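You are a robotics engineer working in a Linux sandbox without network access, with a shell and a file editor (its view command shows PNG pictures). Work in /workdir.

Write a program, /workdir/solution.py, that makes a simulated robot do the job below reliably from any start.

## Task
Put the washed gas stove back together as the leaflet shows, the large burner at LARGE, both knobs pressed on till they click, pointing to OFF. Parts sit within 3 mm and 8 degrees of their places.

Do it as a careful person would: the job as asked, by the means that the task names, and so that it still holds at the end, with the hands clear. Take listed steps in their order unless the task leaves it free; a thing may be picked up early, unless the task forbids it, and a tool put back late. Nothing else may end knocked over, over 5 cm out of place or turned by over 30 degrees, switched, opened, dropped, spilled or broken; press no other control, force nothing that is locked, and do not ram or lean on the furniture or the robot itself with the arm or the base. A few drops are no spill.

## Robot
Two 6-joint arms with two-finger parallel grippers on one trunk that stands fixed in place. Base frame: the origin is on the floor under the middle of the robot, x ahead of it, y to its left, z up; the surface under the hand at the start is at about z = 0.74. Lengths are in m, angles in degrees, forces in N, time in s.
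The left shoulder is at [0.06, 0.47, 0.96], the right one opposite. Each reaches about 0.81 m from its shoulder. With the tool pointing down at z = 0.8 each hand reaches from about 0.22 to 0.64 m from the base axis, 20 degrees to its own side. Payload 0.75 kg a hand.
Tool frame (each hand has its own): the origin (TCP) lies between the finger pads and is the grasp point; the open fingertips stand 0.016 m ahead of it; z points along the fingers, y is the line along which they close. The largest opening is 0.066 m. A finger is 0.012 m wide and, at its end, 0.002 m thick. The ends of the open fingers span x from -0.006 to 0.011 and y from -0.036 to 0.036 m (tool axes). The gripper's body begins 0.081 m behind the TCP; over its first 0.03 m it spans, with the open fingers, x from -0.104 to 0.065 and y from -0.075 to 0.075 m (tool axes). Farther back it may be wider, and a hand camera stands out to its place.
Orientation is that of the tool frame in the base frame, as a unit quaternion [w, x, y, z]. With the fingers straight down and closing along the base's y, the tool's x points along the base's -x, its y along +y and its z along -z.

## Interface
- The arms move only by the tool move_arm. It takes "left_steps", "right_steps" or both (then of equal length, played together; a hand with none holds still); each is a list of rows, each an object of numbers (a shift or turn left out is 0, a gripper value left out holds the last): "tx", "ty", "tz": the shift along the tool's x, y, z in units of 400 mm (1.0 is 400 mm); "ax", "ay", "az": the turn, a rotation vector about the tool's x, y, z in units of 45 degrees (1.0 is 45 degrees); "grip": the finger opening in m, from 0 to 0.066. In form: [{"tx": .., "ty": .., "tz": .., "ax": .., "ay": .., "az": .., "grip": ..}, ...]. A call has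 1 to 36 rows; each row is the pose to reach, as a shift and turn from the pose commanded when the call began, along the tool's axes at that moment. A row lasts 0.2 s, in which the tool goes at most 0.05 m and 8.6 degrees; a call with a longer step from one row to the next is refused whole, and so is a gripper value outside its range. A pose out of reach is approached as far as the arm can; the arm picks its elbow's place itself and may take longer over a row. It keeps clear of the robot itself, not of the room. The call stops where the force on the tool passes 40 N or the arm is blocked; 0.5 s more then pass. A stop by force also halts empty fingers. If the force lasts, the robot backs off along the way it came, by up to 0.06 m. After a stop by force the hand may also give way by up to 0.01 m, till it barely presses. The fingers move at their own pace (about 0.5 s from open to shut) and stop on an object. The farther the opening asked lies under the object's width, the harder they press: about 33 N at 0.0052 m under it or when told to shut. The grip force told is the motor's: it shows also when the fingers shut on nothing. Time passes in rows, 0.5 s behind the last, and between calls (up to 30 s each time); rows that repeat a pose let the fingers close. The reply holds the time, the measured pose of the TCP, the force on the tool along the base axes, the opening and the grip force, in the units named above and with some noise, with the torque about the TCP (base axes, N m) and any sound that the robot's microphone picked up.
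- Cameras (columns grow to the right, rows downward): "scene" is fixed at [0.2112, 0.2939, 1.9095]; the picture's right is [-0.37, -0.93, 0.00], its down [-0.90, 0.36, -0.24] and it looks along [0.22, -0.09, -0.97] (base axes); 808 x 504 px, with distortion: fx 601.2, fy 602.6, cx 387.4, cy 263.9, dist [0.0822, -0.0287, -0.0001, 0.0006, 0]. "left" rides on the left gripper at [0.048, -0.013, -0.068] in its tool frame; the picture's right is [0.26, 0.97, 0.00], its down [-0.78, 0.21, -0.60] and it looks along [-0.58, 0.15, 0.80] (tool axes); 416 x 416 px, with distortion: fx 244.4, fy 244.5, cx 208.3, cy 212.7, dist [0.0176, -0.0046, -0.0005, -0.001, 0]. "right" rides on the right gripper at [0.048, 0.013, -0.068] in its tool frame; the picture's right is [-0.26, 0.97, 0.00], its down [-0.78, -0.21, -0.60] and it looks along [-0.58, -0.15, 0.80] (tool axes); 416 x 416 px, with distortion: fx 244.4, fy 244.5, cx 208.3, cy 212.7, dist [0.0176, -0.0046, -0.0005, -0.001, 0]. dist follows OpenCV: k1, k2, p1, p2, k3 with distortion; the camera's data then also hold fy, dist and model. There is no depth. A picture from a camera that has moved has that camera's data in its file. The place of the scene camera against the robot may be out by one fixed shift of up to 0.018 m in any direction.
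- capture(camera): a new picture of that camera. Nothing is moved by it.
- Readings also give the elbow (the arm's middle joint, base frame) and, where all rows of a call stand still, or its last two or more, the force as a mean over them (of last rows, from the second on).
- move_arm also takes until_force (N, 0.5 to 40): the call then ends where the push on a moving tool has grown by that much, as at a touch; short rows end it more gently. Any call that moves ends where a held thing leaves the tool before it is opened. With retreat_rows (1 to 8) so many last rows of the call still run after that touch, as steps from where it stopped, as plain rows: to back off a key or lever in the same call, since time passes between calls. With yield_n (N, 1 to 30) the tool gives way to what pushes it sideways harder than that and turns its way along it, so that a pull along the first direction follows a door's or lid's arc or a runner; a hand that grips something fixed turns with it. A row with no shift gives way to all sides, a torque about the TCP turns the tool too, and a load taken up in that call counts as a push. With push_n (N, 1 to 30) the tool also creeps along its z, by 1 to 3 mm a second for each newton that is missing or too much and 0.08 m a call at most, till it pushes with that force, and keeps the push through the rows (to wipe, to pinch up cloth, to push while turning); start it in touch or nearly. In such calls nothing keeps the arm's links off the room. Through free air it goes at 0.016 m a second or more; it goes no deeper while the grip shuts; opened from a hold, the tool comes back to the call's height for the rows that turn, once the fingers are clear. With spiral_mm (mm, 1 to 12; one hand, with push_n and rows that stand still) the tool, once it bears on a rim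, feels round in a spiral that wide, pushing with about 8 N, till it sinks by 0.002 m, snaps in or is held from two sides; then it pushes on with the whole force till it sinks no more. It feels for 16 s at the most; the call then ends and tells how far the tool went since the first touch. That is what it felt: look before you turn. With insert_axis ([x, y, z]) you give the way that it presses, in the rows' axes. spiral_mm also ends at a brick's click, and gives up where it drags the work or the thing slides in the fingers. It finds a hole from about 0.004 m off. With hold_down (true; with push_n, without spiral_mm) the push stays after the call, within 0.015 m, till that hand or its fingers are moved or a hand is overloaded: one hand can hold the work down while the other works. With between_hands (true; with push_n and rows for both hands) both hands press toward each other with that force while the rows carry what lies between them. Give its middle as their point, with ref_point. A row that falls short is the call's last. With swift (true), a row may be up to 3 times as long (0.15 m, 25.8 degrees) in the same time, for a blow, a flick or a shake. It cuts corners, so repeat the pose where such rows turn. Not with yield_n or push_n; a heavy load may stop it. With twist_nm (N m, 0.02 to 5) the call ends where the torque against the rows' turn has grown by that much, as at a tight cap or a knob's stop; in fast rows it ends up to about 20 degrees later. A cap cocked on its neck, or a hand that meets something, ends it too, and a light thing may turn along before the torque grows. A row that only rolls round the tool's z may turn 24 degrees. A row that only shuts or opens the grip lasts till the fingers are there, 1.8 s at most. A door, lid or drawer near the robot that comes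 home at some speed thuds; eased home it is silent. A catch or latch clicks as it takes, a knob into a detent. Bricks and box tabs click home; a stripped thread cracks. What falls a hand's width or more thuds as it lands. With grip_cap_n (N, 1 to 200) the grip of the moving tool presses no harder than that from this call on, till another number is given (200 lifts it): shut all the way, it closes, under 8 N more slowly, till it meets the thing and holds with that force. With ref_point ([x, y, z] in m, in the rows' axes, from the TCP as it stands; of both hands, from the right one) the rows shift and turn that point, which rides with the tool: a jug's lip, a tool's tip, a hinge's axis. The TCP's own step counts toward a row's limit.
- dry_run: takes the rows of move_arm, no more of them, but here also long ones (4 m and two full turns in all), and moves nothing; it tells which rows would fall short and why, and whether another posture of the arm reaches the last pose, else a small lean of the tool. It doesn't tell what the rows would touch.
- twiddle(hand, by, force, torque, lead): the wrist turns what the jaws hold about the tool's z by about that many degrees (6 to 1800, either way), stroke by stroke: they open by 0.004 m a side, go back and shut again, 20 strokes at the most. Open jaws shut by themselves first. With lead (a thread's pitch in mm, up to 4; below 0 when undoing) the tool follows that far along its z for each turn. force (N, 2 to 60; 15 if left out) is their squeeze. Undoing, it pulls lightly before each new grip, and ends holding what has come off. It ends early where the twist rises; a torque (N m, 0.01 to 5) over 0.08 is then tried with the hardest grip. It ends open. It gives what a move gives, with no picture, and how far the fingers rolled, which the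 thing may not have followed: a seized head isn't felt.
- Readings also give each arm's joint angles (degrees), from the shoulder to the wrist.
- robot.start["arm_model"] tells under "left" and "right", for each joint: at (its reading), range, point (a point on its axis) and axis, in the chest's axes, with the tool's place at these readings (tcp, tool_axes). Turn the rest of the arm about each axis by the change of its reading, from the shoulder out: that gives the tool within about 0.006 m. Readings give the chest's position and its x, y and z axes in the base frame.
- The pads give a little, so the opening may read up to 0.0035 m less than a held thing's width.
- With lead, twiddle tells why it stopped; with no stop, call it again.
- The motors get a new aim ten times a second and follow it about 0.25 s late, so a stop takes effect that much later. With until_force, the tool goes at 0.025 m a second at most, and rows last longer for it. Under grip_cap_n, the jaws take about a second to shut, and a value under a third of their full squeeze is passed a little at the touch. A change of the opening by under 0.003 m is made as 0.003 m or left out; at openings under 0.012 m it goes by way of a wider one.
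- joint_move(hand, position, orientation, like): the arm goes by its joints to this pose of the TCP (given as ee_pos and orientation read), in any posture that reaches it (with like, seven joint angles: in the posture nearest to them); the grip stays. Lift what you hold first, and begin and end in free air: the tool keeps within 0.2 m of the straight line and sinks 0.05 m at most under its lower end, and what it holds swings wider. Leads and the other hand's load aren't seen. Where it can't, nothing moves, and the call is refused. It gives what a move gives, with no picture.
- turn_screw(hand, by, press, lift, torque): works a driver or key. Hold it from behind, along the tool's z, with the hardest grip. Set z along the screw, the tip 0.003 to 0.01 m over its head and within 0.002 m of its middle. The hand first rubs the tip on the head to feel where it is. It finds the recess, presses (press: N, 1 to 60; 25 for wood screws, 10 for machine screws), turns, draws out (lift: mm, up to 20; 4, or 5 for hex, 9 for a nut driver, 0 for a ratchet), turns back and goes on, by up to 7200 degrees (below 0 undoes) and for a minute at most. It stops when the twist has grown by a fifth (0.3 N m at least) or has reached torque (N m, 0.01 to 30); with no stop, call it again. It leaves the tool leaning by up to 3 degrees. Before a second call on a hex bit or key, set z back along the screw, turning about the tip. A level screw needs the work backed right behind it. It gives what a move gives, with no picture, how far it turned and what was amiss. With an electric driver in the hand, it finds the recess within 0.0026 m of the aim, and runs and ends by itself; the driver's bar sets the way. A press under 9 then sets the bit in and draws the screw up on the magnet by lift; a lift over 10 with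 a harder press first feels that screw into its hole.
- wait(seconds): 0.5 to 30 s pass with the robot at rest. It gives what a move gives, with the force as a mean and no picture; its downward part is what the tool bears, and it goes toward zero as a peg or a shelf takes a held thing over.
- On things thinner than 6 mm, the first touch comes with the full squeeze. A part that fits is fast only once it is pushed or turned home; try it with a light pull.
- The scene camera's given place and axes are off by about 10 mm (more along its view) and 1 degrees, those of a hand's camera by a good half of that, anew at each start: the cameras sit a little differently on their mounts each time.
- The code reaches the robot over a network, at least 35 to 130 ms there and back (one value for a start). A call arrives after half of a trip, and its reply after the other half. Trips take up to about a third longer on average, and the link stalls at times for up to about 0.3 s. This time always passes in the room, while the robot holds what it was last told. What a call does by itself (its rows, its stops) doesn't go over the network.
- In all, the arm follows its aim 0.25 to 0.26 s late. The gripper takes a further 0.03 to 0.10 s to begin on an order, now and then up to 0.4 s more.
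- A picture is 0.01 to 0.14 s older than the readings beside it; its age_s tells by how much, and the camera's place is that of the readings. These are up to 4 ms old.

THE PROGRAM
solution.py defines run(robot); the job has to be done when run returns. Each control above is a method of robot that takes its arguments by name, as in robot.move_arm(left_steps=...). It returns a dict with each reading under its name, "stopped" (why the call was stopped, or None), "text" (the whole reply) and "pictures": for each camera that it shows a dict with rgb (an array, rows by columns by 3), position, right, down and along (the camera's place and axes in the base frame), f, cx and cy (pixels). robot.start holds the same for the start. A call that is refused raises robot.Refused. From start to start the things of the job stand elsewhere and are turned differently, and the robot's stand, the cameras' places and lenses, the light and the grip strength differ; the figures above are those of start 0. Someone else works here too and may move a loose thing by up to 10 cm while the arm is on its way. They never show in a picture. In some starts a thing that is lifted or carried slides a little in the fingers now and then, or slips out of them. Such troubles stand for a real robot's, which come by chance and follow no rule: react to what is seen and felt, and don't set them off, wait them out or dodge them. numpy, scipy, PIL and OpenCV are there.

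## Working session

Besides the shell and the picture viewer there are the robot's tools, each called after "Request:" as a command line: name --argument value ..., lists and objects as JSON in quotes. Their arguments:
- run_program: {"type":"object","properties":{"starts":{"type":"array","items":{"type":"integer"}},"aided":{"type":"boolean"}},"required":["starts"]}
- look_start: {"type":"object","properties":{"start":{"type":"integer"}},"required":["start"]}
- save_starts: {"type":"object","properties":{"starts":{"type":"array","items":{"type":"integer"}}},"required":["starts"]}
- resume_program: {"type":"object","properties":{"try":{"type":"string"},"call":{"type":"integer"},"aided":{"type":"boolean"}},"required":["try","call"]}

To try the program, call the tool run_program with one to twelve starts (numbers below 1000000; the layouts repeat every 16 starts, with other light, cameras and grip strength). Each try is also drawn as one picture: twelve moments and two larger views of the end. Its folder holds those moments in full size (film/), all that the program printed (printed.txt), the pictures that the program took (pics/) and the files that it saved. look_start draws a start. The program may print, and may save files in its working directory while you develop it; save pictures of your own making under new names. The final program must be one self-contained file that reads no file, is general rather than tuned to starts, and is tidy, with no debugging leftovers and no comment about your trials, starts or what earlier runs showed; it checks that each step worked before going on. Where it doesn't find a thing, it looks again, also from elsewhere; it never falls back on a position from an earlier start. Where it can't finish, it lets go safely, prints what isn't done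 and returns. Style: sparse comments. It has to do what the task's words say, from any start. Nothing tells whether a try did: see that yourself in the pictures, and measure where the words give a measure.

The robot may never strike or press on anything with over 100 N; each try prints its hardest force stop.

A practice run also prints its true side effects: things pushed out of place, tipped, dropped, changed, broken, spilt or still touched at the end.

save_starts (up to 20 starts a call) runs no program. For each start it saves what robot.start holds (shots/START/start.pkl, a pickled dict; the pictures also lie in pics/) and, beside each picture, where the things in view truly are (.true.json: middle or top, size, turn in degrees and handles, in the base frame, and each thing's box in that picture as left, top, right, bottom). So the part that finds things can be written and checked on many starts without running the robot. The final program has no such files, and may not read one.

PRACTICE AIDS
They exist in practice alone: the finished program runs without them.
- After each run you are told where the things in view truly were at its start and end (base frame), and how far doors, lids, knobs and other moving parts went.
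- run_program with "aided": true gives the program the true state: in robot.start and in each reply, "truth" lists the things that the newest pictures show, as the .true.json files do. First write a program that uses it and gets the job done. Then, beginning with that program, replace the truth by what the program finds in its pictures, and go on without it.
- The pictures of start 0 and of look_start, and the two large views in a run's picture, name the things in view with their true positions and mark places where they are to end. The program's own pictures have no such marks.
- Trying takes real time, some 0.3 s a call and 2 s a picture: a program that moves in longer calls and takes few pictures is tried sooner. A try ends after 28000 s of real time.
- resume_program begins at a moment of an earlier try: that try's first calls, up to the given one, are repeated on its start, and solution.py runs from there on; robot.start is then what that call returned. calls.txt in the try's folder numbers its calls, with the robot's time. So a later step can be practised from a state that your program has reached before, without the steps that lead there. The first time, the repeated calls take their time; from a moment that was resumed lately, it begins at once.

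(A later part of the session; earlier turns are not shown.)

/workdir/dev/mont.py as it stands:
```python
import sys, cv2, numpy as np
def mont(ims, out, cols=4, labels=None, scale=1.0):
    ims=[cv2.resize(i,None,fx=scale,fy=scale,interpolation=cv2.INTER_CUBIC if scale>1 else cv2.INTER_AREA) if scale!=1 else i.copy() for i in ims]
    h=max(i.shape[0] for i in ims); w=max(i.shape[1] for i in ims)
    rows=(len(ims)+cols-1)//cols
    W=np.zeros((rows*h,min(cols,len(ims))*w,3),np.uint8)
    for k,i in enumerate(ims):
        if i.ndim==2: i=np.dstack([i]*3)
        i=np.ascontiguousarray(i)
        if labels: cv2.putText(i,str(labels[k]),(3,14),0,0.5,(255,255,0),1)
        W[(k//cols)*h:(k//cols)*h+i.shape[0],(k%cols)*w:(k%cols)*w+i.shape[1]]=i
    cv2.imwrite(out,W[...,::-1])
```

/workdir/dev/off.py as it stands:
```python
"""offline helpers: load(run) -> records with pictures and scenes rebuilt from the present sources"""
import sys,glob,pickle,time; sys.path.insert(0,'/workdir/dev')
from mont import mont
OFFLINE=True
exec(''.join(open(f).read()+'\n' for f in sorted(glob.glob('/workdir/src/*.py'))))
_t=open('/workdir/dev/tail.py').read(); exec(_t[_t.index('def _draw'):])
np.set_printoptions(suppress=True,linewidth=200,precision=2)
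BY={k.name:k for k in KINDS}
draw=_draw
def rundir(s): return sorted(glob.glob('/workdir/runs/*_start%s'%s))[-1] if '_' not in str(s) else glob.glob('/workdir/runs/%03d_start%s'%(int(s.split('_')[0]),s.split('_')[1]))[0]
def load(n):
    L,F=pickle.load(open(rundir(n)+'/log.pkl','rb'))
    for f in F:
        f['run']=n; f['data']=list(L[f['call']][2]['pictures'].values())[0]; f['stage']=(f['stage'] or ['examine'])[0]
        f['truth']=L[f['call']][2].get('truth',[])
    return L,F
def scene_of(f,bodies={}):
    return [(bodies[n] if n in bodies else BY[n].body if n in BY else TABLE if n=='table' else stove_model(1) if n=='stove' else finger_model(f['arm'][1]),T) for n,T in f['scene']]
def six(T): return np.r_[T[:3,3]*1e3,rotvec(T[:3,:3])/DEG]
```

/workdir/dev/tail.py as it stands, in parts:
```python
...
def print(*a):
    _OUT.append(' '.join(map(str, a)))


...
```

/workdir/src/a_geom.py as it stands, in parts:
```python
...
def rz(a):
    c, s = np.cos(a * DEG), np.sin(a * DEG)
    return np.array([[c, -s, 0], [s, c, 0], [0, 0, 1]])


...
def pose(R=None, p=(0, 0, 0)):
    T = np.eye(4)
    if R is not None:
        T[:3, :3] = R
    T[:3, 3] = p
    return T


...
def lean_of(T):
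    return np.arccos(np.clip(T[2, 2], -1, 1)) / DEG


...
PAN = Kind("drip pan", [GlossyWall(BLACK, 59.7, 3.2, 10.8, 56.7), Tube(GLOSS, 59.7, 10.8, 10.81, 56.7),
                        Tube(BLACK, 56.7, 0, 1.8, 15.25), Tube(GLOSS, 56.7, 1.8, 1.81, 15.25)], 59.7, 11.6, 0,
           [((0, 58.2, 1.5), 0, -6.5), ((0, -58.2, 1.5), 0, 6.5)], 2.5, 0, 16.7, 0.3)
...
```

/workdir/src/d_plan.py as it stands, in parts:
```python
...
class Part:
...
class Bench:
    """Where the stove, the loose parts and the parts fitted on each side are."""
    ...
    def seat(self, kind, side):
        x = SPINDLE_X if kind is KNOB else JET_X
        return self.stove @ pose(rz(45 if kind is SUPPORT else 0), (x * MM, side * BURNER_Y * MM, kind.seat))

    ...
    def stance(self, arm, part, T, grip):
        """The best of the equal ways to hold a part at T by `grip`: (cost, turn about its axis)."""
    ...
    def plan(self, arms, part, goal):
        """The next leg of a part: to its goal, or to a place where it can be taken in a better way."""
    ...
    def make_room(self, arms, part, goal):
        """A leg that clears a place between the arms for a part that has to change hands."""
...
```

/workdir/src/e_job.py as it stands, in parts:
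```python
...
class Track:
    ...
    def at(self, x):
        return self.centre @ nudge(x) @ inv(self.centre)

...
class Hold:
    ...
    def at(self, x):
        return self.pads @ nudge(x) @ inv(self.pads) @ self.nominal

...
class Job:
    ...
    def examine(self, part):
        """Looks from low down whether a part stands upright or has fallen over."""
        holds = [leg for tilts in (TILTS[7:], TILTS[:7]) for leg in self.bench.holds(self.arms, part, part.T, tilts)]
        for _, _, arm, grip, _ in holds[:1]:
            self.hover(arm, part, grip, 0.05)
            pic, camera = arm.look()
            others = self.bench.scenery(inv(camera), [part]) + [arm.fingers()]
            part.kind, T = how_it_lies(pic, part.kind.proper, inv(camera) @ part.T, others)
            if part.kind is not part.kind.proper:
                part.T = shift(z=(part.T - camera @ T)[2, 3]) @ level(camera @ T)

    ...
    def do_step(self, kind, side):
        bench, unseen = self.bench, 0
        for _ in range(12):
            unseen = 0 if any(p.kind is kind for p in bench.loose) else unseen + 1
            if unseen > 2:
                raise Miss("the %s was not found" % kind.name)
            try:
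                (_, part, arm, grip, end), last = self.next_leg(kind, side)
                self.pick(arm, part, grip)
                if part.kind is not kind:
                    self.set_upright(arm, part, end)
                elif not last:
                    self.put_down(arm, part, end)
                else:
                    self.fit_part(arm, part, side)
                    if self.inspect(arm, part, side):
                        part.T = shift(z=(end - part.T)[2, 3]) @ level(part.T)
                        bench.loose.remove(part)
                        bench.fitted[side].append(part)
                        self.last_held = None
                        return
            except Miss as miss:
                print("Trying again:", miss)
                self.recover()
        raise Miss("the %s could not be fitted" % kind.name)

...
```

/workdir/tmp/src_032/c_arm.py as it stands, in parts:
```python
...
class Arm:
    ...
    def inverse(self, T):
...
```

Request:
run_program --starts '[5614,5615,5616,5617,5618,5619]' --aided true

```text
start 5614: the program ran to its end; ended at 2549 s after 803 calls; force stops 0; side effects: none; picture: runs/034_start5614/film.png
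truly, at the start (base frame, m): table-top gas stove middle [0.599, 0.092, 0.782], turned -90.0 degrees; drip pan middle [0.442, 0.427, 0.752], turned 20.0 degrees; large burner base middle [0.422, -0.073, 0.761], turned -90.0 degrees; large flame ring middle [0.421, 0.147, 0.752], turned -90.0 degrees; large burner cap middle [0.346, 0.285, 0.754], turned 26.0 degrees; pan support middle [0.639, 0.433, 0.776], turned 42.0 degrees; drip pan middle [0.382, -0.247, 0.752], turned -171.0 degrees; small burner base middle [0.352, 0.102, 0.761], turned 116.0 degrees; small flame ring middle [0.311, -0.02, 0.752], turned -75.0 degrees; small burner cap middle [0.51, -0.199, 0.754], turned 121.0 degrees; pan support middle [0.677, -0.254, 0.776], turned 128.0 degrees; stove knob middle [0.374, 0.21, 0.758], turned 173.0 degrees; stove knob middle [0.349, 0.04, 0.758], turned 7.0 degrees; blue work board middle [0.623, 0.092, 0.743], turned -90.0 degrees
truly, at the end (base frame, m): table-top gas stove middle [0.599, 0.092, 0.782], turned -90.0 degrees; drip pan middle [0.62, 0.193, 0.807], turned 89.0 degrees; large burner base middle [0.62, 0.193, 0.819], turned -99.0 degrees; large flame ring middle [0.621, 0.193, 0.834], turned -112.0 degrees; large burner cap middle [0.622, 0.193, 0.842], turned -84.0 degrees; pan support middle [0.62, 0.192, 0.831], turned 0.0 degrees; drip pan middle [0.621, -0.006, 0.807], turned -60.0 degrees; small burner base middle [0.621, -0.008, 0.819], turned 91.0 degrees; small flame ring middle [0.62, -0.009, 0.834], turned -60.0 degrees; small burner cap middle [0.62, -0.009, 0.842], turned 72.0 degrees; pan support middle [0.631, -0.05, 0.84], turned -171.0 degrees; stove knob middle [0.505, 0.192, 0.817], turned -91.0 degrees; stove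 knob middle [0.506, -0.008, 0.817], turned -89.0 degrees; tomato carton middle [0.39, 0.661, 0.759], turned -4.0 degrees
Trying again: the pan support is not where it was
707   MISS sight the pan support is not where it was m 0.31/364
Trying again: the pan support is not where it was
FAILED pan support the pan support could not be fitted
cpu 2398 s, pictures 253

start 5615: the program ran to its end; ended at 1908 s after 648 calls; force stops 0; side effects: none; picture: runs/034_start5615/film.png
truly, at the start (base frame, m): table-top gas stove middle [0.588, 0.23, 0.782], turned -91.0 degrees; drip pan middle [0.457, 0.614, 0.752], turned -177.0 degrees; large burner base middle [0.395, 0.031, 0.761], turned -108.0 degrees; large flame ring middle [0.411, 0.287, 0.752], turned -91.0 degrees; large burner cap middle [0.42, 0.469, 0.754], turned -166.0 degrees; pan support middle [0.66, 0.608, 0.776], turned -104.0 degrees; drip pan middle [0.401, -0.122, 0.752], turned 133.0 degrees; small burner base middle [0.425, 0.222, 0.761], turned -104.0 degrees; small flame ring middle [0.31, 0.088, 0.752], turned -44.0 degrees; small burner cap middle [0.306, 0.01, 0.754], turned 126.0 degrees; pan support middle [0.698, -0.102, 0.776], turned 138.0 degrees; stove knob middle [0.342, 0.318, 0.758], turned 146.0 degrees; stove knob middle [0.354, 0.213, 0.758], turned -89.0 degrees; blue work board middle [0.612, 0.23, 0.743], turned -91.0 degrees
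truly, at the end (base frame, m): table-top gas stove middle [0.588, 0.23, 0.782], turned -91.0 degrees; drip pan middle [0.611, 0.331, 0.807], turned -158.0 degrees; large burner base middle [0.611, 0.33, 0.819], turned -75.0 degrees; large flame ring middle [0.61, 0.329, 0.834], turned -111.0 degrees; large burner cap middle [0.611, 0.329, 0.842], turned -87.0 degrees; pan support middle [0.612, 0.329, 0.831], turned 180.0 degrees; drip pan middle [0.609, 0.13, 0.807], turned 169.0 degrees; small burner base middle [0.609, 0.13, 0.819], turned -139.0 degrees; small flame ring middle [0.608, 0.131, 0.834], turned 55.0 degrees; small burner cap middle [0.608, 0.131, 0.842], turned -154.0 degrees; pan support middle [0.61, 0.13, 0.831], turned -90.0 degrees; stove knob middle [0.495, 0.331, 0.817], turned -91.0 degrees; stove knob middle [0.494, 0.131, 0.817], turned -91.0 degrees; tomato carton middle [0.39, 0.811, 0.759], turned -4.0 degrees
truly, parts that move: brown carton right wall turns from 90 (shut) to 0 (open) degrees: 2 at the start, 2 to 2 on the way, 2 at the end
Trying again: dropped
Trying again: dropped
Trying again: dropped
Trying again: dropped
cpu 730 s, pictures 218

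start 5616: the program ran to its end; ended at 2037 s after 704 calls; force stops 1, the hardest at 45 N; side effects: none; picture: runs/034_start5616/film.png
truly, at the start (base frame, m): table-top gas stove middle [0.597, 0.169, 0.782], turned -91.0 degrees; drip pan middle [0.454, 0.502, 0.752], turned -171.0 degrees; large burner base middle [0.338, -0.151, 0.761], turned 139.0 degrees; large flame ring middle [0.418, 0.113, 0.752], turned -135.0 degrees; large burner cap middle [0.361, 0.377, 0.754], turned -91.0 degrees; pan support middle [0.678, 0.507, 0.776], turned 49.0 degrees; drip pan middle [0.452, -0.129, 0.752], turned -91.0 degrees; small burner base middle [0.387, 0.282, 0.761], turned -146.0 degrees; small flame ring middle [0.305, 0.069, 0.752], turned -24.0 degrees; small burner cap middle [0.32, 0.169, 0.754], turned -177.0 degrees; pan support middle [0.646, -0.194, 0.776], turned -59.0 degrees; stove knob middle [0.315, 0.313, 0.758], turned -15.0 degrees; stove knob middle [0.372, -0.004, 0.758], turned -165.0 degrees; blue work board middle [0.622, 0.168, 0.743], turned -91.0 degrees
truly, at the end (base frame, m): table-top gas stove middle [0.598, 0.168, 0.782], turned -91.0 degrees; drip pan middle [0.621, 0.268, 0.807], turned -112.0 degrees; large burner base middle [0.621, 0.268, 0.819], turned -86.0 degrees; large flame ring middle [0.621, 0.268, 0.834], turned 48.0 degrees; large burner cap middle [0.622, 0.268, 0.842], turned 18.0 degrees; pan support middle [0.621, 0.268, 0.831], turned -1.0 degrees; drip pan middle [0.618, 0.068, 0.807], turned -51.0 degrees; small burner base middle [0.618, 0.069, 0.819], turned 122.0 degrees; small flame ring middle [0.617, 0.069, 0.834], turned 74.0 degrees; small burner cap middle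 [0.617, 0.069, 0.842], turned -89.0 degrees; pan support middle [0.617, 0.068, 0.831], turned -1.0 degrees; stove knob middle [0.452, 0.241, 0.759], turned -72.0 degrees; stove knob middle [0.503, 0.07, 0.817], turned -91.0 degrees; tomato carton middle [0.39, 0.711, 0.759], turned -4.0 degrees
truly, parts that move: brown carton right bottom flap turns from 90 (shut) to 0 (open) degrees: -0 at the start, -0 to -0 on the way, -0 at the end; brown carton back bottom flap turns from 90 (shut) to 0 (open) degrees: 0 at the start, 0 to 0 on the way, 0 at the end
FAILED knob the knob could not be fitted
Trying again: dropped
659   MISS sight the knob is not where it was m 0.15/72
Trying again: the knob is not where it was
cpu 603 s, pictures 222

start 5617: the program ran to its end; ended at 2915 s after 913 calls; force stops 0; side effects: none; picture: runs/034_start5617/film.png
truly, at the start (base frame, m): table-top gas stove middle [0.582, 0.193, 0.782], turned -90.0 degrees; drip pan middle [0.451, 0.52, 0.752], turned -7.0 degrees; large burner base middle [0.404, 0.028, 0.761], turned -90.0 degrees; large flame ring middle [0.304, 0.239, 0.752], turned -59.0 degrees; large burner cap middle [0.343, 0.398, 0.754], turned -90.0 degrees; pan support middle [0.66, 0.535, 0.776], turned 113.0 degrees; drip pan middle [0.384, -0.136, 0.752], turned 31.0 degrees; small burner base middle [0.408, 0.151, 0.761], turned 48.0 degrees; small flame ring middle [0.395, 0.289, 0.752], turned 154.0 degrees; small burner cap middle [0.302, 0.085, 0.754], turned -179.0 degrees; pan support middle [0.649, -0.14, 0.776], turned -19.0 degrees; stove knob middle [0.309, 0.325, 0.758], turned 164.0 degrees; stove knob middle [0.311, 0.156, 0.758], turned 42.0 degrees
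truly, at the end (base frame, m): table-top gas stove middle [0.582, 0.193, 0.782], turned -90.0 degrees; drip pan middle [0.604, 0.293, 0.807], turned 26.0 degrees; large burner base middle [0.604, 0.292, 0.819], turned -87.0 degrees; large flame ring middle [0.347, 0.2, 0.752], turned 1.0 degrees; large burner cap middle [0.343, 0.398, 0.754], turned -90.0 degrees; pan support middle [0.66, 0.535, 0.776], turned 113.0 degrees; drip pan middle [0.603, 0.094, 0.807], turned 60.0 degrees; small burner base middle [0.603, 0.093, 0.819], turned 0.0 degrees; small flame ring middle [0.603, 0.094, 0.834], turned 90.0 degrees; small burner cap middle [0.603, 0.094, 0.842], turned 163.0 degrees; pan support middle [0.604, 0.094, 0.831], turned 90.0 degrees; stove knob middle [0.489, 0.293, 0.817], turned -90.0 degrees; stove knob middle [0.368, -0.01, 0.759], turned -84.0 degrees; tomato carton middle [0.34, 0.761, 0.759], turned -4.0 degrees
truly, parts that move: brown carton right bottom flap turns from 90 (shut) to 0 (open) degrees: -0 at the start, -0 to -0 on the way, -0 at the end
876   MISS sight the knob is not where it was m 0.21/117
Trying again: the knob is not where it was
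Trying again: the fingers did not get round the knob
FAILED knob the knob could not be fitted
cpu 1026 s, pictures 283

start 5618: the program ran to its end; ended at 2002 s after 568 calls; force stops 0; side effects: none; picture: runs/034_start5618/film.png
truly, at the start (base frame, m): table-top gas stove middle [0.59, 0.153, 0.782], turned -90.0 degrees; drip pan middle [0.45, 0.453, 0.752], turned -90.0 degrees; large burner base middle [0.413, -0.012, 0.761], turned -90.0 degrees; large flame ring middle [0.386, 0.226, 0.752], turned -136.0 degrees; large burner cap middle [0.316, 0.456, 0.754], turned 81.0 degrees; pan support middle [0.665, 0.536, 0.776], turned -174.0 degrees; drip pan middle [0.407, -0.217, 0.752], turned -136.0 degrees; small burner base middle [0.487, 0.554, 0.761], turned -1.0 degrees; small flame ring middle [0.408, 0.133, 0.752], turned 122.0 degrees; small burner cap middle [0.335, -0.087, 0.754], turned -95.0 degrees; pan support middle [0.644, -0.246, 0.776], turned -105.0 degrees; stove knob middle [0.302, 0.191, 0.758], turned 104.0 degrees; stove knob middle [0.315, 0.051, 0.758], turned -4.0 degrees
truly, at the end (base frame, m): table-top gas stove middle [0.591, 0.153, 0.782], turned -90.0 degrees; drip pan middle [0.62, 0.101, 0.817], turned 2.0 degrees; large burner base middle [0.413, -0.012, 0.761], turned -90.0 degrees; large flame ring middle [0.386, 0.226, 0.752], turned -136.0 degrees; large burner cap middle [0.316, 0.456, 0.754], turned 81.0 degrees; pan support middle [0.665, 0.536, 0.776], turned -174.0 degrees; drip pan middle [0.407, -0.217, 0.752], turned -136.0 degrees; small burner base middle [0.487, 0.554, 0.761], turned -1.0 degrees; small flame ring middle [0.408, 0.133, 0.752], turned 122.0 degrees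; small burner cap middle [0.335, -0.087, 0.754], turned -95.0 degrees; pan support middle [0.644, -0.246, 0.776], turned -105.0 degrees; stove knob middle [0.497, 0.253, 0.817], turned -90.0 degrees; stove knob middle [0.497, 0.053, 0.817], turned -90.0 degrees; tomato carton middle [0.39, 0.711, 0.759], turned -4.0 degrees
425   MISS sight the drip pan is not where it was m 0.20/667
Trying again: the drip pan is not where it was
FAILED drip pan the drip pan could not be fitted
Trying again: dropped
cpu 776 s, pictures 188

start 5619: the program ran to its end; ended at 2707 s after 692 calls; force stops 0; side effects: none; picture: runs/034_start5619/film.png
truly, at the start (base frame, m): table-top gas stove middle [0.668, 0.147, 0.782], turned -89.0 degrees; drip pan middle [0.524, 0.445, 0.752], turned -89.0 degrees; large burner base middle [0.409, -0.158, 0.761], turned 97.0 degrees; large flame ring middle [0.396, 0.22, 0.752], turned -166.0 degrees; large burner cap middle [0.409, 0.387, 0.754], turned -134.0 degrees; pan support middle [0.697, 0.535, 0.776], turned -105.0 degrees; drip pan middle [0.53, -0.243, 0.752], turned -173.0 degrees; small burner base middle [0.388, 0.047, 0.761], turned -149.0 degrees; small flame ring middle [0.4, 0.134, 0.752], turned 18.0 degrees; small burner cap middle [0.462, -0.048, 0.754], turned -99.0 degrees; pan support middle [0.734, -0.224, 0.776], turned -39.0 degrees; stove knob middle [0.389, 0.301, 0.758], turned -96.0 degrees; stove knob middle [0.478, 0.082, 0.758], turned -102.0 degrees; blue work board middle [0.693, 0.147, 0.743], turned -89.0 degrees
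truly, at the end (base frame, m): table-top gas stove middle [0.668, 0.147, 0.782], turned -89.0 degrees; drip pan middle [0.689, 0.247, 0.807], turned -42.0 degrees; large burner base middle [0.689, 0.247, 0.819], turned 132.0 degrees; large flame ring middle [0.658, 0.23, 0.829], turned 112.0 degrees; large burner cap middle [0.409, 0.387, 0.754], turned -134.0 degrees; pan support middle [0.697, 0.535, 0.776], turned -105.0 degrees; drip pan middle [0.53, -0.243, 0.752], turned -173.0 degrees; small burner base middle [0.388, 0.047, 0.761], turned -149.0 degrees; small flame ring middle [0.4, 0.134, 0.752], turned 18.0 degrees; small burner cap middle [0.474, -0.062, 0.754], turned -105.0 degrees; pan support middle [0.734, -0.224, 0.776], turned -39.0 degrees; stove knob middle [0.573, 0.246, 0.817], turned -90.0 degrees; stove knob middle [0.576, 0.046, 0.817], turned -90.0 degrees; tomato carton middle [0.44, 0.711, 0.759], turned -4.0 degrees
truly, parts that move: brown carton right wall turns from 90 (shut) to 0 (open) degrees: 2 at the start, 2 to 2 on the way, 2 at the end; brown carton right bottom flap turns from 90 (shut) to 0 (open) degrees: -0 at the start, -0 to -0 on the way, -0 at the end
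Trying again: dropped
Trying again: the large flame ring was not found
Trying again: the large flame ring was not found
FAILED large flame ring the large flame ring was not found
cpu 890 s, pictures 197
```

```bash
cd /workdir && cat > tmp/s13.py <<'E'
import sys,pickle,glob,re; import numpy as np
for d in sys.argv[1:]:
    L,F=pickle.load(open(d+'/log.pkl','rb')); tr=open(d+'/trace.txt').read().split('\n')
    print(d)
    for i,l in enumerate(tr):
        if ' DROP' in l:
            c=int(l[:3]); name=l[9:l.index(' [')]; at=np.array(l[l.index('[')+1:-1].split(),float)*1e-3
            j=[j for j in range(c,len(L)) if L[j][0]=='capture' and L[j][1]['camera']=='scene'][0]
            T=[t for t in L[j][2].get('truth',[]) if name in t['name']]
            t=min(T,key=lambda t:np.linalg.norm(t['centre'][:2]-at[:2])) if T else None
            rest=[]
            for x in tr[i+2:]:
                if 'INSPECT True' in x or 'FAILED' in x: break
                rest.append(x)
            print('  ',c,name,at,'->',t and (t['centre'],t.get('tilt')),'OK' if 'INSPECT' in x else 'FAIL','retries',sum('Trying' in r for r in rest),'rightings',sum('RIGHT' in r for r in rest))
E
python3 tmp/s13.py runs/034_*
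```

```text
runs/034_start5614
   114 large burner base [ 0.4353 -0.0588  0.8304] -> ([0.43, -0.06, 0.761], 0) OK retries 0 rightings 0
   180 small burner base [0.5313 0.0436 0.863 ] -> ([0.526, 0.045, 0.816], 0) OK retries 0 rightings 0
   248 large flame ring [0.4355 0.1473 0.86  ] -> ([0.43, 0.147, 0.752], 0) OK retries 0 rightings 0
   303 small flame ring [ 0.4267 -0.0043  0.8708] -> ([0.422, 0.0, 0.752], 0) OK retries 0 rightings 0
   363 large burner cap [0.6195 0.1901 0.8806] -> ([0.62, 0.194, 0.842], 0) OK retries 0 rightings 0
   445 pan support [0.6266 0.1944 0.8662] -> ([0.62, 0.193, 0.831], 0) OK retries 0 rightings 0
   497 pan support [ 0.6379 -0.0411  0.8969] -> ([0.636, -0.049, 0.84], 7) FAIL retries 11 rightings 0
runs/034_start5615
   91 drip pan [0.5605 0.0363 0.8408] -> ([0.559, 0.041, 0.807], 0) OK retries 0 rightings 0
   156 large burner base [0.5612 0.2119 0.8453] -> ([0.557, 0.216, 0.816], 0) OK retries 0 rightings 0
   240 small burner base [0.5432 0.1424 0.86  ] -> ([0.427, 0.161, 0.761], 0) OK retries 0 rightings 0
   383 small burner cap [0.3081 0.0034 0.8647] -> ([0.306, 0.007, 0.754], 0) OK retries 0 rightings 0
   447 pan support [0.6656 0.5821 0.8672] -> ([0.658, 0.584, 0.776], 0) OK retries 0 rightings 0
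   560 knob [0.4983 0.3286 0.8859] -> ([0.394, 0.34, 0.758], 0) OK retries 0 rightings 0
   611 knob [0.4216 0.1672 0.8938] -> ([0.416, 0.17, 0.758], 0) OK retries 0 rightings 0
runs/034_start5616
   120 large burner base [0.6141 0.235  0.8456] -> ([0.612, 0.235, 0.823], 14) OK retries 2 rightings 0
   199 small burner base [0.4845 0.1709 0.8616] -> ([0.481, 0.17, 0.816], 0) OK retries 0 rightings 0
   247 large flame ring [0.4613 0.1297 0.8627] -> ([0.442, 0.131, 0.752], 180) OK retries 0 rightings 1
   342 large burner cap [0.6211 0.275  0.8796] -> ([0.62, 0.268, 0.842], 0) OK retries 0 rightings 0
   388 small burner cap [0.373  0.157  0.8762] -> ([0.38, 0.197, 0.754], 180) OK retries 0 rightings 1
   505 knob [0.5045 0.2723 0.8873] -> ([0.454, 0.242, 0.759], 121) FAIL retries 12 rightings 0
   641 knob [0.5048 0.0695 0.8795] -> ([0.499, 0.066, 0.825], 29) OK retries 1 rightings 0
runs/034_start5617
   49 drip pan [0.5763 0.3591 0.8499] -> ([0.571, 0.36, 0.807], 0) OK retries 0 rightings 0
   138 large burner base [0.5498 0.1885 0.8398] -> ([0.543, 0.188, 0.816], 0) OK retries 0 rightings 0
   184 small burner base [0.5706 0.0962 0.8618] -> ([0.568, 0.093, 0.819], 0) OK retries 4 rightings 0
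   301 large flame ring [0.5751 0.2817 0.8703] -> ([0.524, 0.269, 0.814], 14) FAIL retries 2 rightings 1
   436 small burner cap [0.3988 0.0643 0.8691] -> ([0.388, 0.104, 0.754], 180) OK retries 0 rightings 1
   605 knob [0.3698 0.3268 0.8876] -> ([0.364, 0.327, 0.758], 0) OK retries 0 rightings 0
   675 knob [0.4769 0.0964 0.8869] -> ([0.318, 0.056, 0.759], 121) FAIL retries 10 rightings 0
runs/034_start5618
   49 drip pan [0.6043 0.2779 0.8542] -> ([0.598, 0.273, 0.82], 14) FAIL retries 11 rightings 0
   297 drip pan [0.6278 0.1053 0.8569] -> ([0.62, 0.101, 0.817], 11) FAIL retries 4 rightings 0
   503 knob [0.3576 0.0474 0.8473] -> ([0.351, 0.042, 0.758], 0) OK retries 0 rightings 0
runs/034_start5619
   53 drip pan [0.5402 0.4324 0.8457] -> ([0.543, 0.432, 0.752], 0) OK retries 0 rightings 0
   489 large burner base [0.57   0.005  0.8366] -> ([0.574, 0.005, 0.816], 0) OK retries 0 rightings 0
   543 large flame ring [0.6795 0.2422 0.8747] -> ([0.658, 0.23, 0.829], 38) FAIL retries 2 rightings 0
```

```bash
cd /workdir; grep -v '^.\{3\}  view' runs/034_start5619/trace.txt | cut -c1-190 | sed -e "s/survey \[.*/survey/" | awk 'NR>=4' | head -120
```

```text
 40 survey
 40 PICK drip pan left tilt 19 t=119
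 42   sight [0.  0.  0.9] z 0.5 pad [27.1 47.5 84.3] m 0.68/616
 45   sight [0.  0.  1.2] z 0.8 pad [29.  50.6 29.9] m 0.69/411
 48   sight [0.  0.  1.1] z 0.8 pad [29.  50.3  7.8] m 0.70/385
 51   hold [ 0.4  0.5 -0.   1.2 -0.9  2.2] lean 1.6 w 1.7 m 0.42
 53    !! None ['heard: thud']
 53 DROP drip pan [540.2 432.4 845.7]
Trying again: dropped
 60 SEARCH drip pan [540.2 432.4 845.7] [(1.72, [540.0, 433.0, 745.0])]
 62 survey
 62 PICK drip pan left tilt 19 t=193
 64   sight [0.  0.  0.8] z -0.0 pad [18.7 55.9 85.6] m 0.65/601
 67   sight [0.  0.  1.8] z 1.0 pad [20.3 53.6 30. ] m 0.68/426
 70   sight [0.  0.  1.8] z 1.0 pad [20.2 54.9  8.7] m 0.72/379
 73   hold [ 0.6  0.7  0.2 -0.8 -0.5  3.4] lean 0.5 w 2.6 m 0.48
 75   watch [-0.1  1.4 47.5] lean 3.0  err [ 0.5 -0.1  0.2] [ 0.   0.  -0.1] m 0.52/336 0.82/22 F [2.7, -0.8, 0.1] [0.9 0.1 0.3 0.8 1.9 4.2]
 77   watch [-2.6  0.6 28.7] lean 0.7  err [ 0.7 -0.4  0.5] [-0.   0.  -0.1] m 0.51/336 0.90/45 F [-1.3, 0.4, -1.9] [0.9 0.1 0.3 0.9 1.8 4.2]
 79   watch [ 0.1 -0.8 21.3] lean 0.8  err [ 0.9 -0.3  0.6] [-0.   0.1 -0.1] m 0.51/339 0.89/48 F [-0.6, 0.2, -0.4] [ 0.9  0.2 -0.2  0.6  1.1  4. ]
 83   jet True
 88   CHECK [ 0.3 -0.2  0. ] lean 0.2  err [0.5 0.2 0. ] [0.  0.  0.1] m 0.35/435 0.76/249 F [-2.0, 0.1, -0.2] 
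 88   INSPECT True bias [ 0.3 -0.4] tilt 0 []
 88 PICK small burner cap left tilt 24 t=247
 90   sight [0.  0.  1.8] z 1.7 pad [-0.3  0.6 81.2] m 0.70/106
 93   sight [0.  0.  1.7] z 1.6 pad [-0.1  1.2 33.7] m 0.60/109
 95   sight [0.  0.  1.9] z 1.8 pad [-0.5 -0.5 12.2] m 0.63/111
 98   hold [ 0.6  0.   0.2 -0.5 -0.1  0. ] lean 0.5 w 42.6 m 0.91
100    !! None ['left hand out of reach, approached as far as the arm can: row 21 (row 21: joint 5 at its end (1 is at the shoulder); short by 0.01 m and 5.0 degrees)']
Trying again: the left arm was stopped: out of reach
114 SEARCH small burner cap [457.3 -48.9 747.8] [(1.86, [462.0, -51.0, 745.0])]
118 survey
118 PICK small burner cap left tilt 24 t=362
120   sight [0.  0.  2.1] z 1.4 pad [ 2.5  0.4 81.3] m 0.72/102
122   sight [0. 0. 2.] z 1.3 pad [ 0.2 -0.4 34.3] m 0.60/110
124   sight [0. 0. 2.] z 1.3 pad [-0.   0.5 12.6] m 0.64/110
127   hold [ 2.1  0.1  1.4 -0.6  0.1  0. ] lean 0.9 w 42.3 m 0.90
129    !! None ['left hand out of reach, approached as far as the arm can: row 22 (row 22: joint 5 at its end (1 is at the shoulder); short by 0.013 m and 6.0 degrees)']
Trying again: the left arm was stopped: out of reach
143 SEARCH small burner cap [458.  -51.1 747.3] [(1.79, [463.0, -53.0, 745.0])]
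147 survey
147 PICK small burner cap left tilt 24 t=477
149   sight [0.  0.  2.4] z 1.6 pad [ 0.5  0.  81.1] m 0.72/107
151   sight [0.  0.  2.4] z 1.6 pad [-0.  -0.7 35.8] m 0.59/109
154   sight [0.  0.  2.7] z 1.9 pad [ 0.5 -0.7 11.6] m 0.62/111
157   hold [-0.6  0.  -0.1 -0.3  0.   0. ] lean 0.5 w 42.3 m 0.87
159    !! None ['left hand out of reach, approached as far as the arm can: row 21 (row 21: joint 5 at its end (1 is at the shoulder); short by 0.013 m and 6.0 degrees)']
Trying again: the left arm was stopped: out of reach
173 SEARCH small burner cap [459.8 -53.5 747.9] [(1.91, [464.0, -55.0, 745.0])]
187 survey
187 PICK small burner cap left tilt 30 t=650
192   sight [0. 0. 1.] z 0.2 pad [ 0.5  1.4 82.6] m 0.81/86
194   sight [0.  0.  2.3] z 1.5 pad [ 0.3 -0.5 32.8] m 0.65/111
198   sight [0.  0.  2.6] z 1.8 pad [ 1.6 -1.1 14.3] m 0.63/110
201   hold [ 0.   0.1  0.2 -0.3  0.5  0. ] lean 0.2 w 42.6 m 0.95
203    !! None ['left hand out of reach, approached as far as the arm can: row 22 (row 22: joint 5 at its end (1 is at the shoulder); short by 0.003 m and 1.0 degrees)']
Trying again: the left arm was stopped: out of reach
217 SEARCH small burner cap [461.4 -55.2 747.8] [(1.9, [465.0, -54.0, 745.0])]
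231 survey
231 PICK small burner cap left tilt 30 t=844
236   sight [0.  0.  0.9] z 0.1 pad [ 3.2  1.8 82.3] m 0.86/82
238   sight [0.  0.  2.4] z 1.6 pad [ 0.7 -0.2 33.9] m 0.66/111
240   sight [0.  0.  2.4] z 1.6 pad [ 0.   0.2 12. ] m 0.65/109
243   hold [1.  0.  1.5 0.3 0.2 0. ] lean 0.3 w 42.3 m 0.95
245    !! None ['left hand out of reach, approached as far as the arm can: row 23 (row 23: joint 5 at its end (1 is at the shoulder); short by 0.013 m and 6.0 degrees)']
Trying again: the left arm was stopped: out of reach
259 SEARCH small burner cap [460.8 -55.6 747.6] [(1.84, [466.0, -56.0, 745.0])]
263 survey
263 PICK small burner cap left tilt 30 t=984
265   sight [0.  0.  1.8] z 1.0 pad [ 2.4  0.8 82. ] m 0.81/83
268   sight [0.  0.  2.6] z 1.7 pad [ 1.5 -2.  36.6] m 0.63/111
270   sight [0.  0.  2.3] z 1.5 pad [ 0.1 -0.6 13.9] m 0.63/110
273   hold [ 0.6  0.1  0.4 -1.   0.6  0. ] lean 0.5 w 42.3 m 0.94
275    !! None ['left hand out of reach, approached as far as the arm can: row 26 (row 26: joint 5 at its end (1 is at the shoulder); short by 0.011 m and 6.0 degrees)']
Trying again: the left arm was stopped: out of reach
289 SEARCH small burner cap [462.  -57.  747.5] [(1.84, [467.0, -56.0, 745.0])]
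293 survey
293 PICK small burner cap left tilt 30 t=1109
295   sight [0.  0.  0.7] z 0.2 pad [ 2.9  0.1 83. ] m 0.83/80
298   sight [0.  0.  2.2] z 1.7 pad [ 0.9 -0.8 34.2] m 0.63/111
301   sight [0.  0.  2.3] z 1.8 pad [-0.2 -0.7 12.9] m 0.63/109
304   hold [-0.5  0.1  0.5 -1.2  0.1  0. ] lean 0.6 w 42.6 m 0.94
306    !! None ['left hand out of reach, approached as far as the arm can: row 26 (row 26: joint 5 at its end (1 is at the shoulder); short by 0.012 m and 6.0 degrees)']
Trying again: the left arm was stopped: out of reach
320 SEARCH small burner cap [463.2 -57.  747.8] [(1.93, [466.0, -56.0, 745.0])]
324 survey
324 PICK small burner cap left tilt 30 t=1236
326   sight [0.  0.  1.8] z 1.0 pad [ 2.5  1.1 82.8] m 0.83/82
328   sight [0.  0.  2.3] z 1.5 pad [-0.3 -0.6 33.4] m 0.64/111
330   sight [0.  0.  2.7] z 1.8 pad [-0.4  0.5 12.2] m 0.64/109
333   hold [ 1.  -0.   0.3 -0.4  0.1  0. ] lean 0.6 w 42.3 m 0.94
335    !! None ['left hand out of reach, approached as far as the arm can: row 26 (row 26: joint 5 at its end (1 is at the shoulder); short by 0.003 m and 2.0 degrees)']
Trying again: the left arm was stopped: out of reach
349 SEARCH small burner cap [462.5 -57.2 747.8] [(1.83, [468.0, -59.0, 745.0])]
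353 survey
353 PICK small burner cap left tilt 30 t=1358
355   sight [0.  0.  1.4] z 0.5 pad [ 4.2  1.4 81.5] m 0.88/79
357   sight [0.  0.  2.2] z 1.4 pad [ 0.6 -1.1 33.9] m 0.63/111
359   sight [0.  0.  2.6] z 1.7 pad [-0.7 -0.8 13.7] m 0.64/109
362   hold [ 0.7 -0.   0.6 -0.4  0.1  0. ] lean 0.7 w 42.3 m 0.93
364    !! None ['left hand out of reach, approached as far as the arm can: row 26 (row 26: joint 5 at its end (1 is at the shoulder); short by 0.004 m and 2.0 degrees)']
Trying again: the left arm was stopped: out of reach
378 SEARCH small burner cap [464.6 -59.2 747.7] [(1.84, [470.0, -61.0, 745.0])]
382 survey
382 PICK small burner cap left tilt 30 t=1481
384   sight [0. 0. 1.] z 0.1 pad [ 1.4  2.  84. ] m 0.82/84
386   sight [0.  0.  2.2] z 1.3 pad [ 1.3 -2.3 35.8] m 0.64/110
390   sight [0.  0.  2.6] z 1.7 pad [-1.1 -0.1 13.1] m 0.64/109
393   hold [ 0.3  0.1  0.5 -0.3  0.1  0. ] lean 1.2 w 42.0 m 0.96
395    !! None ['left hand out of reach, approached as far as the arm can: row 22 (row 22: joint 5 at its end (1 is at the shoulder); short by 0.005 m and 2.0 degrees)']
Trying again: the left arm was stopped: out of reach
409 SEARCH small burner cap [466.4 -62.1 747.7] [(1.82, [472.0, -63.0, 745.0])]
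413 survey
413 PICK small burner cap left tilt 30 t=1609
415   sight [0.  0.  2.1] z 1.5 pad [ 4.2  1.5 79.8] m 0.79/81
417   sight [0.  0.  2.3] z 1.8 pad [ 0.   0.  33.7] m 0.64/111
420   sight [0.  0.  2.3] z 1.8 pad [-0.3  0.2 12.2] m 0.65/109
423   hold [-0.2  0.1  0.5 -0.2 -0.2  0. ] lean 0.4 w 42.3 m 0.96
425    !! None ['left hand out of reach, approached as far as the arm can: row 22 (row 22: joint 5 at its end (1 is at the shoulder); short by 0.005 m and 3.0 degrees)']
Trying again: the left arm was stopped: out of reach
439 SEARCH small burner cap [468.2 -63.5 747.8] [(1.84, [473.0, -62.0, 745.0])]
```

```bash
cd /workdir && cat > tmp/s14.py <<'E'
import sys,re,os; sys.path.insert(0,'/workdir/dev')
from off import *
L,F=pickle.load(open('runs/034_start5619/log.pkl','rb'))
for c in (97,99,100):
    n,kw,r=L[c]; print(c,n,len(kw.get('left_steps',[])),r['left_ee_pos'],r['left_joint angles'] if 'left_joint angles' in r else [k for k in r if 'joint' in k])
print(L[100][2]['text'][-700:])
print(L[0][2]['arm_model']['left'])
tr=open('runs/034_start5619/trace.txt').read().split('\n'); print([l for l in tr if 'survey' in l][1]); print([l for l in tr if 'view' in l][-1], [l for l in tr if 'view' in l][5])
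E
python3 tmp/s14.py | cut -c1-1500
```

```text
97 move_arm 8 [0.4597, -0.05, 0.8042] [52.5, 56.9, 0.0, 50.4, -0.3, 47.4, 3.9]
99 move_arm 36 [0.6176, 0.4464, 0.9471] [23.3, 52.7, 0.0, 64.8, -85.1, 93.7, -81.6]
100 move_arm 36 [0.519, 0.6234, 1.023] [-1.2, 53.2, 0.0, 79.5, -117.7, 125.6, -152.2]
 53.2, 0.0, 79.5, -117.7, 125.6, -152.2]
left_elbow: [0.3359, 0.476, 1.0919]
left hand out of reach, approached as far as the arm can: row 21 (row 21: joint 5 at its end (1 is at the shoulder); short by 0.01 m and 5.0 degrees)
right_ee_pos: [0.0646, -0.7488, 0.9919]
right_orientation: [0.024, 0.716, 0.697, 0.021]
right_contact_force: [-0.5, -0.9, 0.1]
right_moment: [0.0, 0.01, 0.02]
right_gripper_width: 0.0661
right_grasp_force: 0.1
right_joint angles: [-91.7, -13.6, 0.0, 118.0, 3.8, 75.5, -1.2]
right_elbow: [0.06, -0.457, 1.2659]
left joints allow a turn about the tool's z of: [20.0, -320.0]
chest position: [0.0001, -0.0, 0.96]
chest axes: [[1.0, 0.0, 0.0], [0.0, 1.0, 0.0], [0.0, 0.0, 1.0]]
{'at': [39.87, 5.35, 0.0, 93.15, 0.02, 82.6, 39.64], 'range': [[-175.0, 175.0], [-104.0, 70.0], [0.0, 0.0], [2.0, 178.0], [-175.0, 175.0], [-105.0, 126.0], [-175.0, 175.0]], 'point': [[0.06, 0.47, -0.048], [0.06, 0.47, 0.0], [0.06, 0.47, 0.0], [0.127, 0.4141, 0.2931], [0.2788, 0.2873, 0.2636], [0.3547, 0.2239, 0.2488], [0.3531, 0.2251, 0.144]], 'axis': [[0.0, 0.0, -1.0], [0.641, 0.7675, 0.0], [0.0, 0.0, 0.0], [0.641, 0.7675, 0.0], [-0.7591, 0.634, 0.1479], [0.641, 0.7676, -0.0003], [0.015, -0.0121, 0.9998]], 'slides': [False, False, False, False, False, False, False], 'tcp': [0.3518, 0.2263, 0.0491], 'tool_axes': [[-0.9999, 0.003, 0.0142], [0.0032, 0.9999, 0.0121], [-0.0142, 0.0121, -0.9998]]}
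 62 survey [('drip pan', 540, 433), ('drip pan', 527, -241), ('large burner base', 407, -157), ('small burner base', 386, 48), ('large flame ring', 392, 220), ('small flame ring', 397, 133), ('large burner cap', 406, 386), ('small burner cap', 459, -48), ('pan support', 692, 535), ('pan support', 731, -222), ('knob', 385, 301), ('knob', 475, 82)]
 34  view [ 1.5  0.5 -0.2 -3.9 -0.   0.9] m 0.82/220 [-0.1 -0.4  0.5] [ 0.  -0.   0.1]  19  view [-1.1  0.2 -0.2  1.2  1.3  0.6] m 0.88/279 [ 0.1 -0.6 -0.8] [-0.1 -0.1 -0.1]
```

```bash
cd /workdir && cat > tmp/s15.py <<'E'
import sys,re,os; sys.path.insert(0,'/workdir/dev')
from off import *
L,F=pickle.load(open('runs/034_start5619/log.pkl','rb')); S=pickle.load(open('runs/034_start5619/snap.pkl','rb'))
class A(Arm):
    def __init__(s,name,off):
        s.name,s.side=name,1 if name=='left' else -1; s.shoulder=np.array([0.06,0.47*s.side,0.96]); s.offsets=np.array(off); s.hold=None
arms=[A('left',[-1.1,.2,-.2,1.2,1.3,.6]),A('right',[1.5,.5,-.2,-3.9,0,.9])]
s=S[0]; b=Bench(s['stove'],s['large']); b.loose=[Part(BY[n],T) for n,T in s['loose']]; b.fitted[1]=[Part(PAN,b.seat(PAN,1))]
pan=[p for p in b.loose if p.kind is PAN][0]; goal=b.seat(PAN,-1)
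t=time.time(); print(b.plan(arms,pan,goal).cost); leg=b.make_room(arms,pan,goal); print(time.time()-t)
print(leg.cost,leg.part.kind.name,leg.arm.name,180-lean_of(leg.grip),leg.end[:3,3])
c,turn=b.stance(leg.arm,leg.part,leg.end,leg.grip); print(c,turn, leg.arm.inverse(leg.end@pose(rz(turn))@leg.grip))
c0,t0=b.stance(leg.arm,leg.part,leg.part.T,leg.grip); g=pose(rz(t0))@leg.grip; print(c0,t0,leg.arm.inverse(leg.part.T@g))
c,turn=b.stance(leg.arm,leg.part,leg.end,g); print(c,turn, leg.arm.inverse(leg.end@pose(rz(turn))@g))
for c in (99,100):
    print(c,[ (round(r['tx']*400),round(r['ty']*400),round(r['tz']*400),round(r['ax']*45),round(r['ay']*45),round(r['az']*45)) for r in L[c][1]['left_steps'][::5]])
E
python3 tmp/s15.py | cut -c1-1500
```

```text
inf
6.344330549240112
3.0046520462218296 small burner cap left 24.0 [0.54 0.54 0.75]
1.0826125423885058 300 [ 17.53  38.8   94.11 -33.19  46.27  99.69]
1.3644395038333237 310 [-52.71  60.06  50.65   1.55  45.33  -3.57]
1.0826125423885058 350 [ 17.53  38.8   94.11 -33.19  46.27  99.69]
99 [(-13, -1, -20, 0, -1, 0), (-35, -3, -67, 0, -1, 0), (-20, 52, -72, -7, 4, 9), (24, 183, -101, -24, 21, 30), (77, 262, -106, -29, 40, 43), (126, 337, -134, -31, 62, 56), (157, 399, -194, -28, 87, 66), (180, 444, -259, -20, 114, 71)]
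100 [(8, -7, 10, 2, 3, 4), (46, -40, 48, 15, 17, 22), (66, -71, 72, 29, 23, 38), (50, -110, 103, 42, 15, 54), (24, -176, 136, 61, -4, 80), (6, -203, 166, 64, -16, 97), (-14, -195, 173, 64, -18, 101), (-65, -168, 179, 64, -17, 105)]
```

```bash
cd /workdir && sed -i 's/                if part.kind is not kind:\n                    self.set_upright/XX/' src/e_job.py && python3 - <<'E'
p='src/e_job.py'; s=open(p).read()
s=s.replace('''                if part.kind is not kind:
                    self.set_upright''','''                if part.kind is not part.kind.proper:
                    self.set_upright''')
open(p,'w').write(s)
E
f(){ awk -v a=$2 -v b=$3 '{c=substr($0,1,3)+0; if(c>0)k=c} k>=a&&k<=b' runs/034_start$1/trace.txt | sed -e "s/survey \[.*/survey/" | cut -c1-170; }; f 5618 49 135; echo; f 5618 297 345; echo; f 5614 497 560; echo; f 5617 301 400
```

```text
 49 DROP drip pan [604.3 277.9 854.2]
Trying again: dropped
 56 SEARCH drip pan [604.3 277.9 854.2] [(2.0, [617.0, 268.0, 801.0])]
 56 survey
 56 PICK drip pan left tilt 19 t=166
 58   sight [ 0.   0.  13.8] z 68.7 pad [12.5 45.8 44.9] m 0.43/656
 60   sight [0.  0.  3.5] z 58.4 pad [-5.  62.3 40.5] m 0.18/409
 62   sight [0.  0.  6.5] z 61.4 pad [-0.6 57.2  6.1] m 0.28/348
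 64   MISS sight the drip pan is not where it was m 0.29/310
Trying again: the drip pan is not where it was
 72 SEARCH drip pan [604.3 277.9 854.2] [(2.0, [618.0, 268.0, 801.0])]
 72 survey
 72 PICK drip pan left tilt 19 t=206
 74   sight [0.  0.  0.4] z 55.4 pad [-9.1 66.4 59.4] m 0.17/448
 77   MISS sight the drip pan is not where it was m 0.10/171
Trying again: the drip pan is not where it was
 85 SEARCH drip pan [604.3 277.9 854.2] [(2.0, [618.0, 268.0, 801.0])]
 85 survey
 85 PICK drip pan left tilt 19 t=242
 87   sight [0.  0.  1.4] z 56.4 pad [-8.2 65.9 59. ] m 0.17/461
 90   MISS sight the drip pan is not where it was m 0.08/249
Trying again: the drip pan is not where it was
 98 SEARCH drip pan [604.3 277.9 854.2] [(2.0, [618.0, 268.0, 801.0])]
 98 survey
 98 PICK drip pan left tilt 19 t=278
100   sight [0. 0. 1.] z 56.0 pad [-9.4 67.9 57.7] m 0.18/442
103   MISS sight the drip pan is not where it was m 0.10/238
Trying again: the drip pan is not where it was
111 SEARCH drip pan [604.3 277.9 854.2] [(2.0, [617.0, 268.0, 801.0])]
111 survey
111 PICK drip pan left tilt 19 t=313
113   sight [ 0.   0.  13.9] z 68.8 pad [13.6 45.5 43.3] m 0.42/652
115   sight [0.  0.  3.4] z 58.3 pad [-4.6 60.2 41.8] m 0.17/431
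117   sight [0.  0.  5.9] z 60.8 pad [-0.8 57.9  6. ] m 0.26/347
120   sight [0.  0.  2.4] z 57.4 pad [-3.  59.2 12.1] m 0.31/334
124   MISS sight the drip pan is not where it was m 0.41/477
Trying again: the drip pan is not where it was
132 SEARCH drip pan [604.3 277.9 854.2] [(2.0, [621.0, 263.0, 801.0])]
132 survey
132 PICK drip pan left tilt 19 t=361
134   MISS sight the drip pan is not where it was m 0.23/437
Trying again: the drip pan is not where it was

297 DROP drip pan [627.8 105.3 856.9]
Trying again: dropped
306 SEARCH drip pan [627.8 105.3 856.9] [(1.22, [638.0, 93.0, 800.0])]
324 survey
324 PICK drip pan left tilt 31 t=978
329   MISS sight the drip pan is not where it was m 0.22/695
Trying again: the drip pan is not where it was
338 SEARCH drip pan [627.8 105.3 856.9] [(1.21, [640.0, 93.0, 801.0])]

497 DROP pan support [637.9 -41.1 896.9]
Trying again: dropped
506 SEARCH pan support [637.9 -41.1 896.9] [(1.72, [639.0, -51.0, 810.0])]
506 survey
506 PICK pan support right tilt 35 t=1476
508   sight [ 0.   0.  -0.8] z 63.7 pad [-43.6  -6.2 108.3] m 0.35/364
510   sight [0.  0.  0.8] z 65.2 pad [-37.2  -2.3  75.7] m 0.35/407
514   sight [0.  0.  2.5] z 67.0 pad [-39.   -3.2  62.7] m 0.25/405
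518   MISS sight the pan support is not where it was m 0.27/352
Trying again: the pan support is not where it was
527 SEARCH pan support [637.9 -41.1 896.9] [(1.7, [638.0, -51.0, 810.0])]
527 survey
527 PICK pan support right tilt 35 t=1557
529   sight [0.  0.  0.1] z 64.2 pad [-40.5 -11.  110.5] m 0.29/366
531   sight [0.  0.  1.2] z 65.4 pad [-39.4  -1.   73.3] m 0.32/415
535   MISS sight the pan support is not where it was m 0.29/289
Trying again: the pan support is not where it was
544 SEARCH pan support [637.9 -41.1 896.9] [(1.72, [638.0, -51.0, 810.0])]
544 survey
544 PICK pan support right tilt 35 t=1630
546   sight [ 0.   0.  -1.9] z 62.5 pad [-46.4  -7.3 107.1] m 0.33/387
548   sight [0.  0.  0.9] z 65.3 pad [-35.3  -2.3  74.3] m 0.35/403
552   sight [ 0.   0.  -0.1] z 64.3 pad [-39.3  -1.8  65.2] m 0.27/391
556   sight [0.  0.  1.3] z 65.7 pad [-39.   -2.2  63.8] m 0.27/408
560   sight [0.  0.  1.2] z 65.6 pad [-39.3  -2.4  63.8] m 0.26/413

301 DROP large flame ring [575.1 281.7 870.3]
Trying again: dropped
308 SEARCH large flame ring [575.1 281.7 870.3] [(1.28, [527.0, 273.0, 801.0])]
308 survey
310   EXAMINE large flame ring -> 1 ['0.46/94', '0.45/95', '0.33/123']
310 RIGHT from [536.8 275.1] to [381.2 219.1 792.7] lean 66
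310 PICK large flame ring left tilt 54 t=1012
312   sight [0. 0. 7.] z 62.5 pad [ 6.5  3.2 51.2] m 0.79/161
314   sight [0.  0.  0.6] z 56.0 pad [-3.7 -1.1 39.4] m 0.25/126
318   hold [-1.7  0.3  3.5 -0.4 -8.8  0. ] lean 8.4 w 52.9 m 0.41
329 SEARCH large flame ring [385.9 222.2 794.6] []
347 survey
Trying again: the large flame ring was not found
355 SEARCH large flame ring [385.9 222.2 794.6] []
373 survey
Trying again: the large flame ring was not found
381 SEARCH large flame ring [385.9 222.2 794.6] []
399 survey
FAILED large flame ring the large flame ring was not found
399 PICK small flame ring left tilt 24 t=1495
```

```bash
cd /workdir && cat > tmp/q.py <<'E'
import sys,pickle,cv2,numpy as np; sys.path.insert(0,'/workdir/dev')
from mont import mont
ims=[];lab=[]
for a in sys.argv[3:]:
    run,calls=a.split(':'); import glob
    d=glob.glob('/workdir/runs/%s_start%s'%tuple(run.split('_')))[0]
    L,F=pickle.load(open(d+'/log.pkl','rb'))
    for c in calls.split(','):
        if c[0]=='f': im=cv2.resize(cv2.imread(d+'/fit%03d.jpg'%int(c[1:]))[...,::-1],(416,416),interpolation=cv2.INTER_AREA)
        else:
            im=np.asarray(list(L[int(c)][2]['pictures'].values())[0]['rgb']); im=np.clip(255*(im/255.)**0.6,0,255).astype(np.uint8)[::-1,::-1]
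        ims.append(np.ascontiguousarray(im)); lab.append(run[-4:]+':'+c)
mont(ims,'/workdir/tmp/a.png',int(sys.argv[1]),lab,float(sys.argv[2]))
E
python3 tmp/q.py 4 0.9 034_5618:56,58,306,329 034_5614:506,508 034_5617:308,329 034_5616:$(grep SEARCH runs/034_start5616/trace.txt | grep knob | head -1 | cut -c1-3) 034_5619:$(grep SEARCH runs/034_start5619/trace.txt | grep ring | head -1 | cut -c1-3) 034_5617:$(grep SEARCH runs/034_start5617/trace.txt | grep knob | tail -1 | cut -c1-3),310
```

```text
Traceback (most recent call last):
  File "/workdir/tmp/q.py", line 9, in <module>
    if c[0]=='f': im=cv2.resize(cv2.imread(d+'/fit%03d.jpg'%int(c[1:]))[...,::-1],(416,416),interpolation=cv2.INTER_AREA)
       ~^^^
IndexError: string index out of range
```

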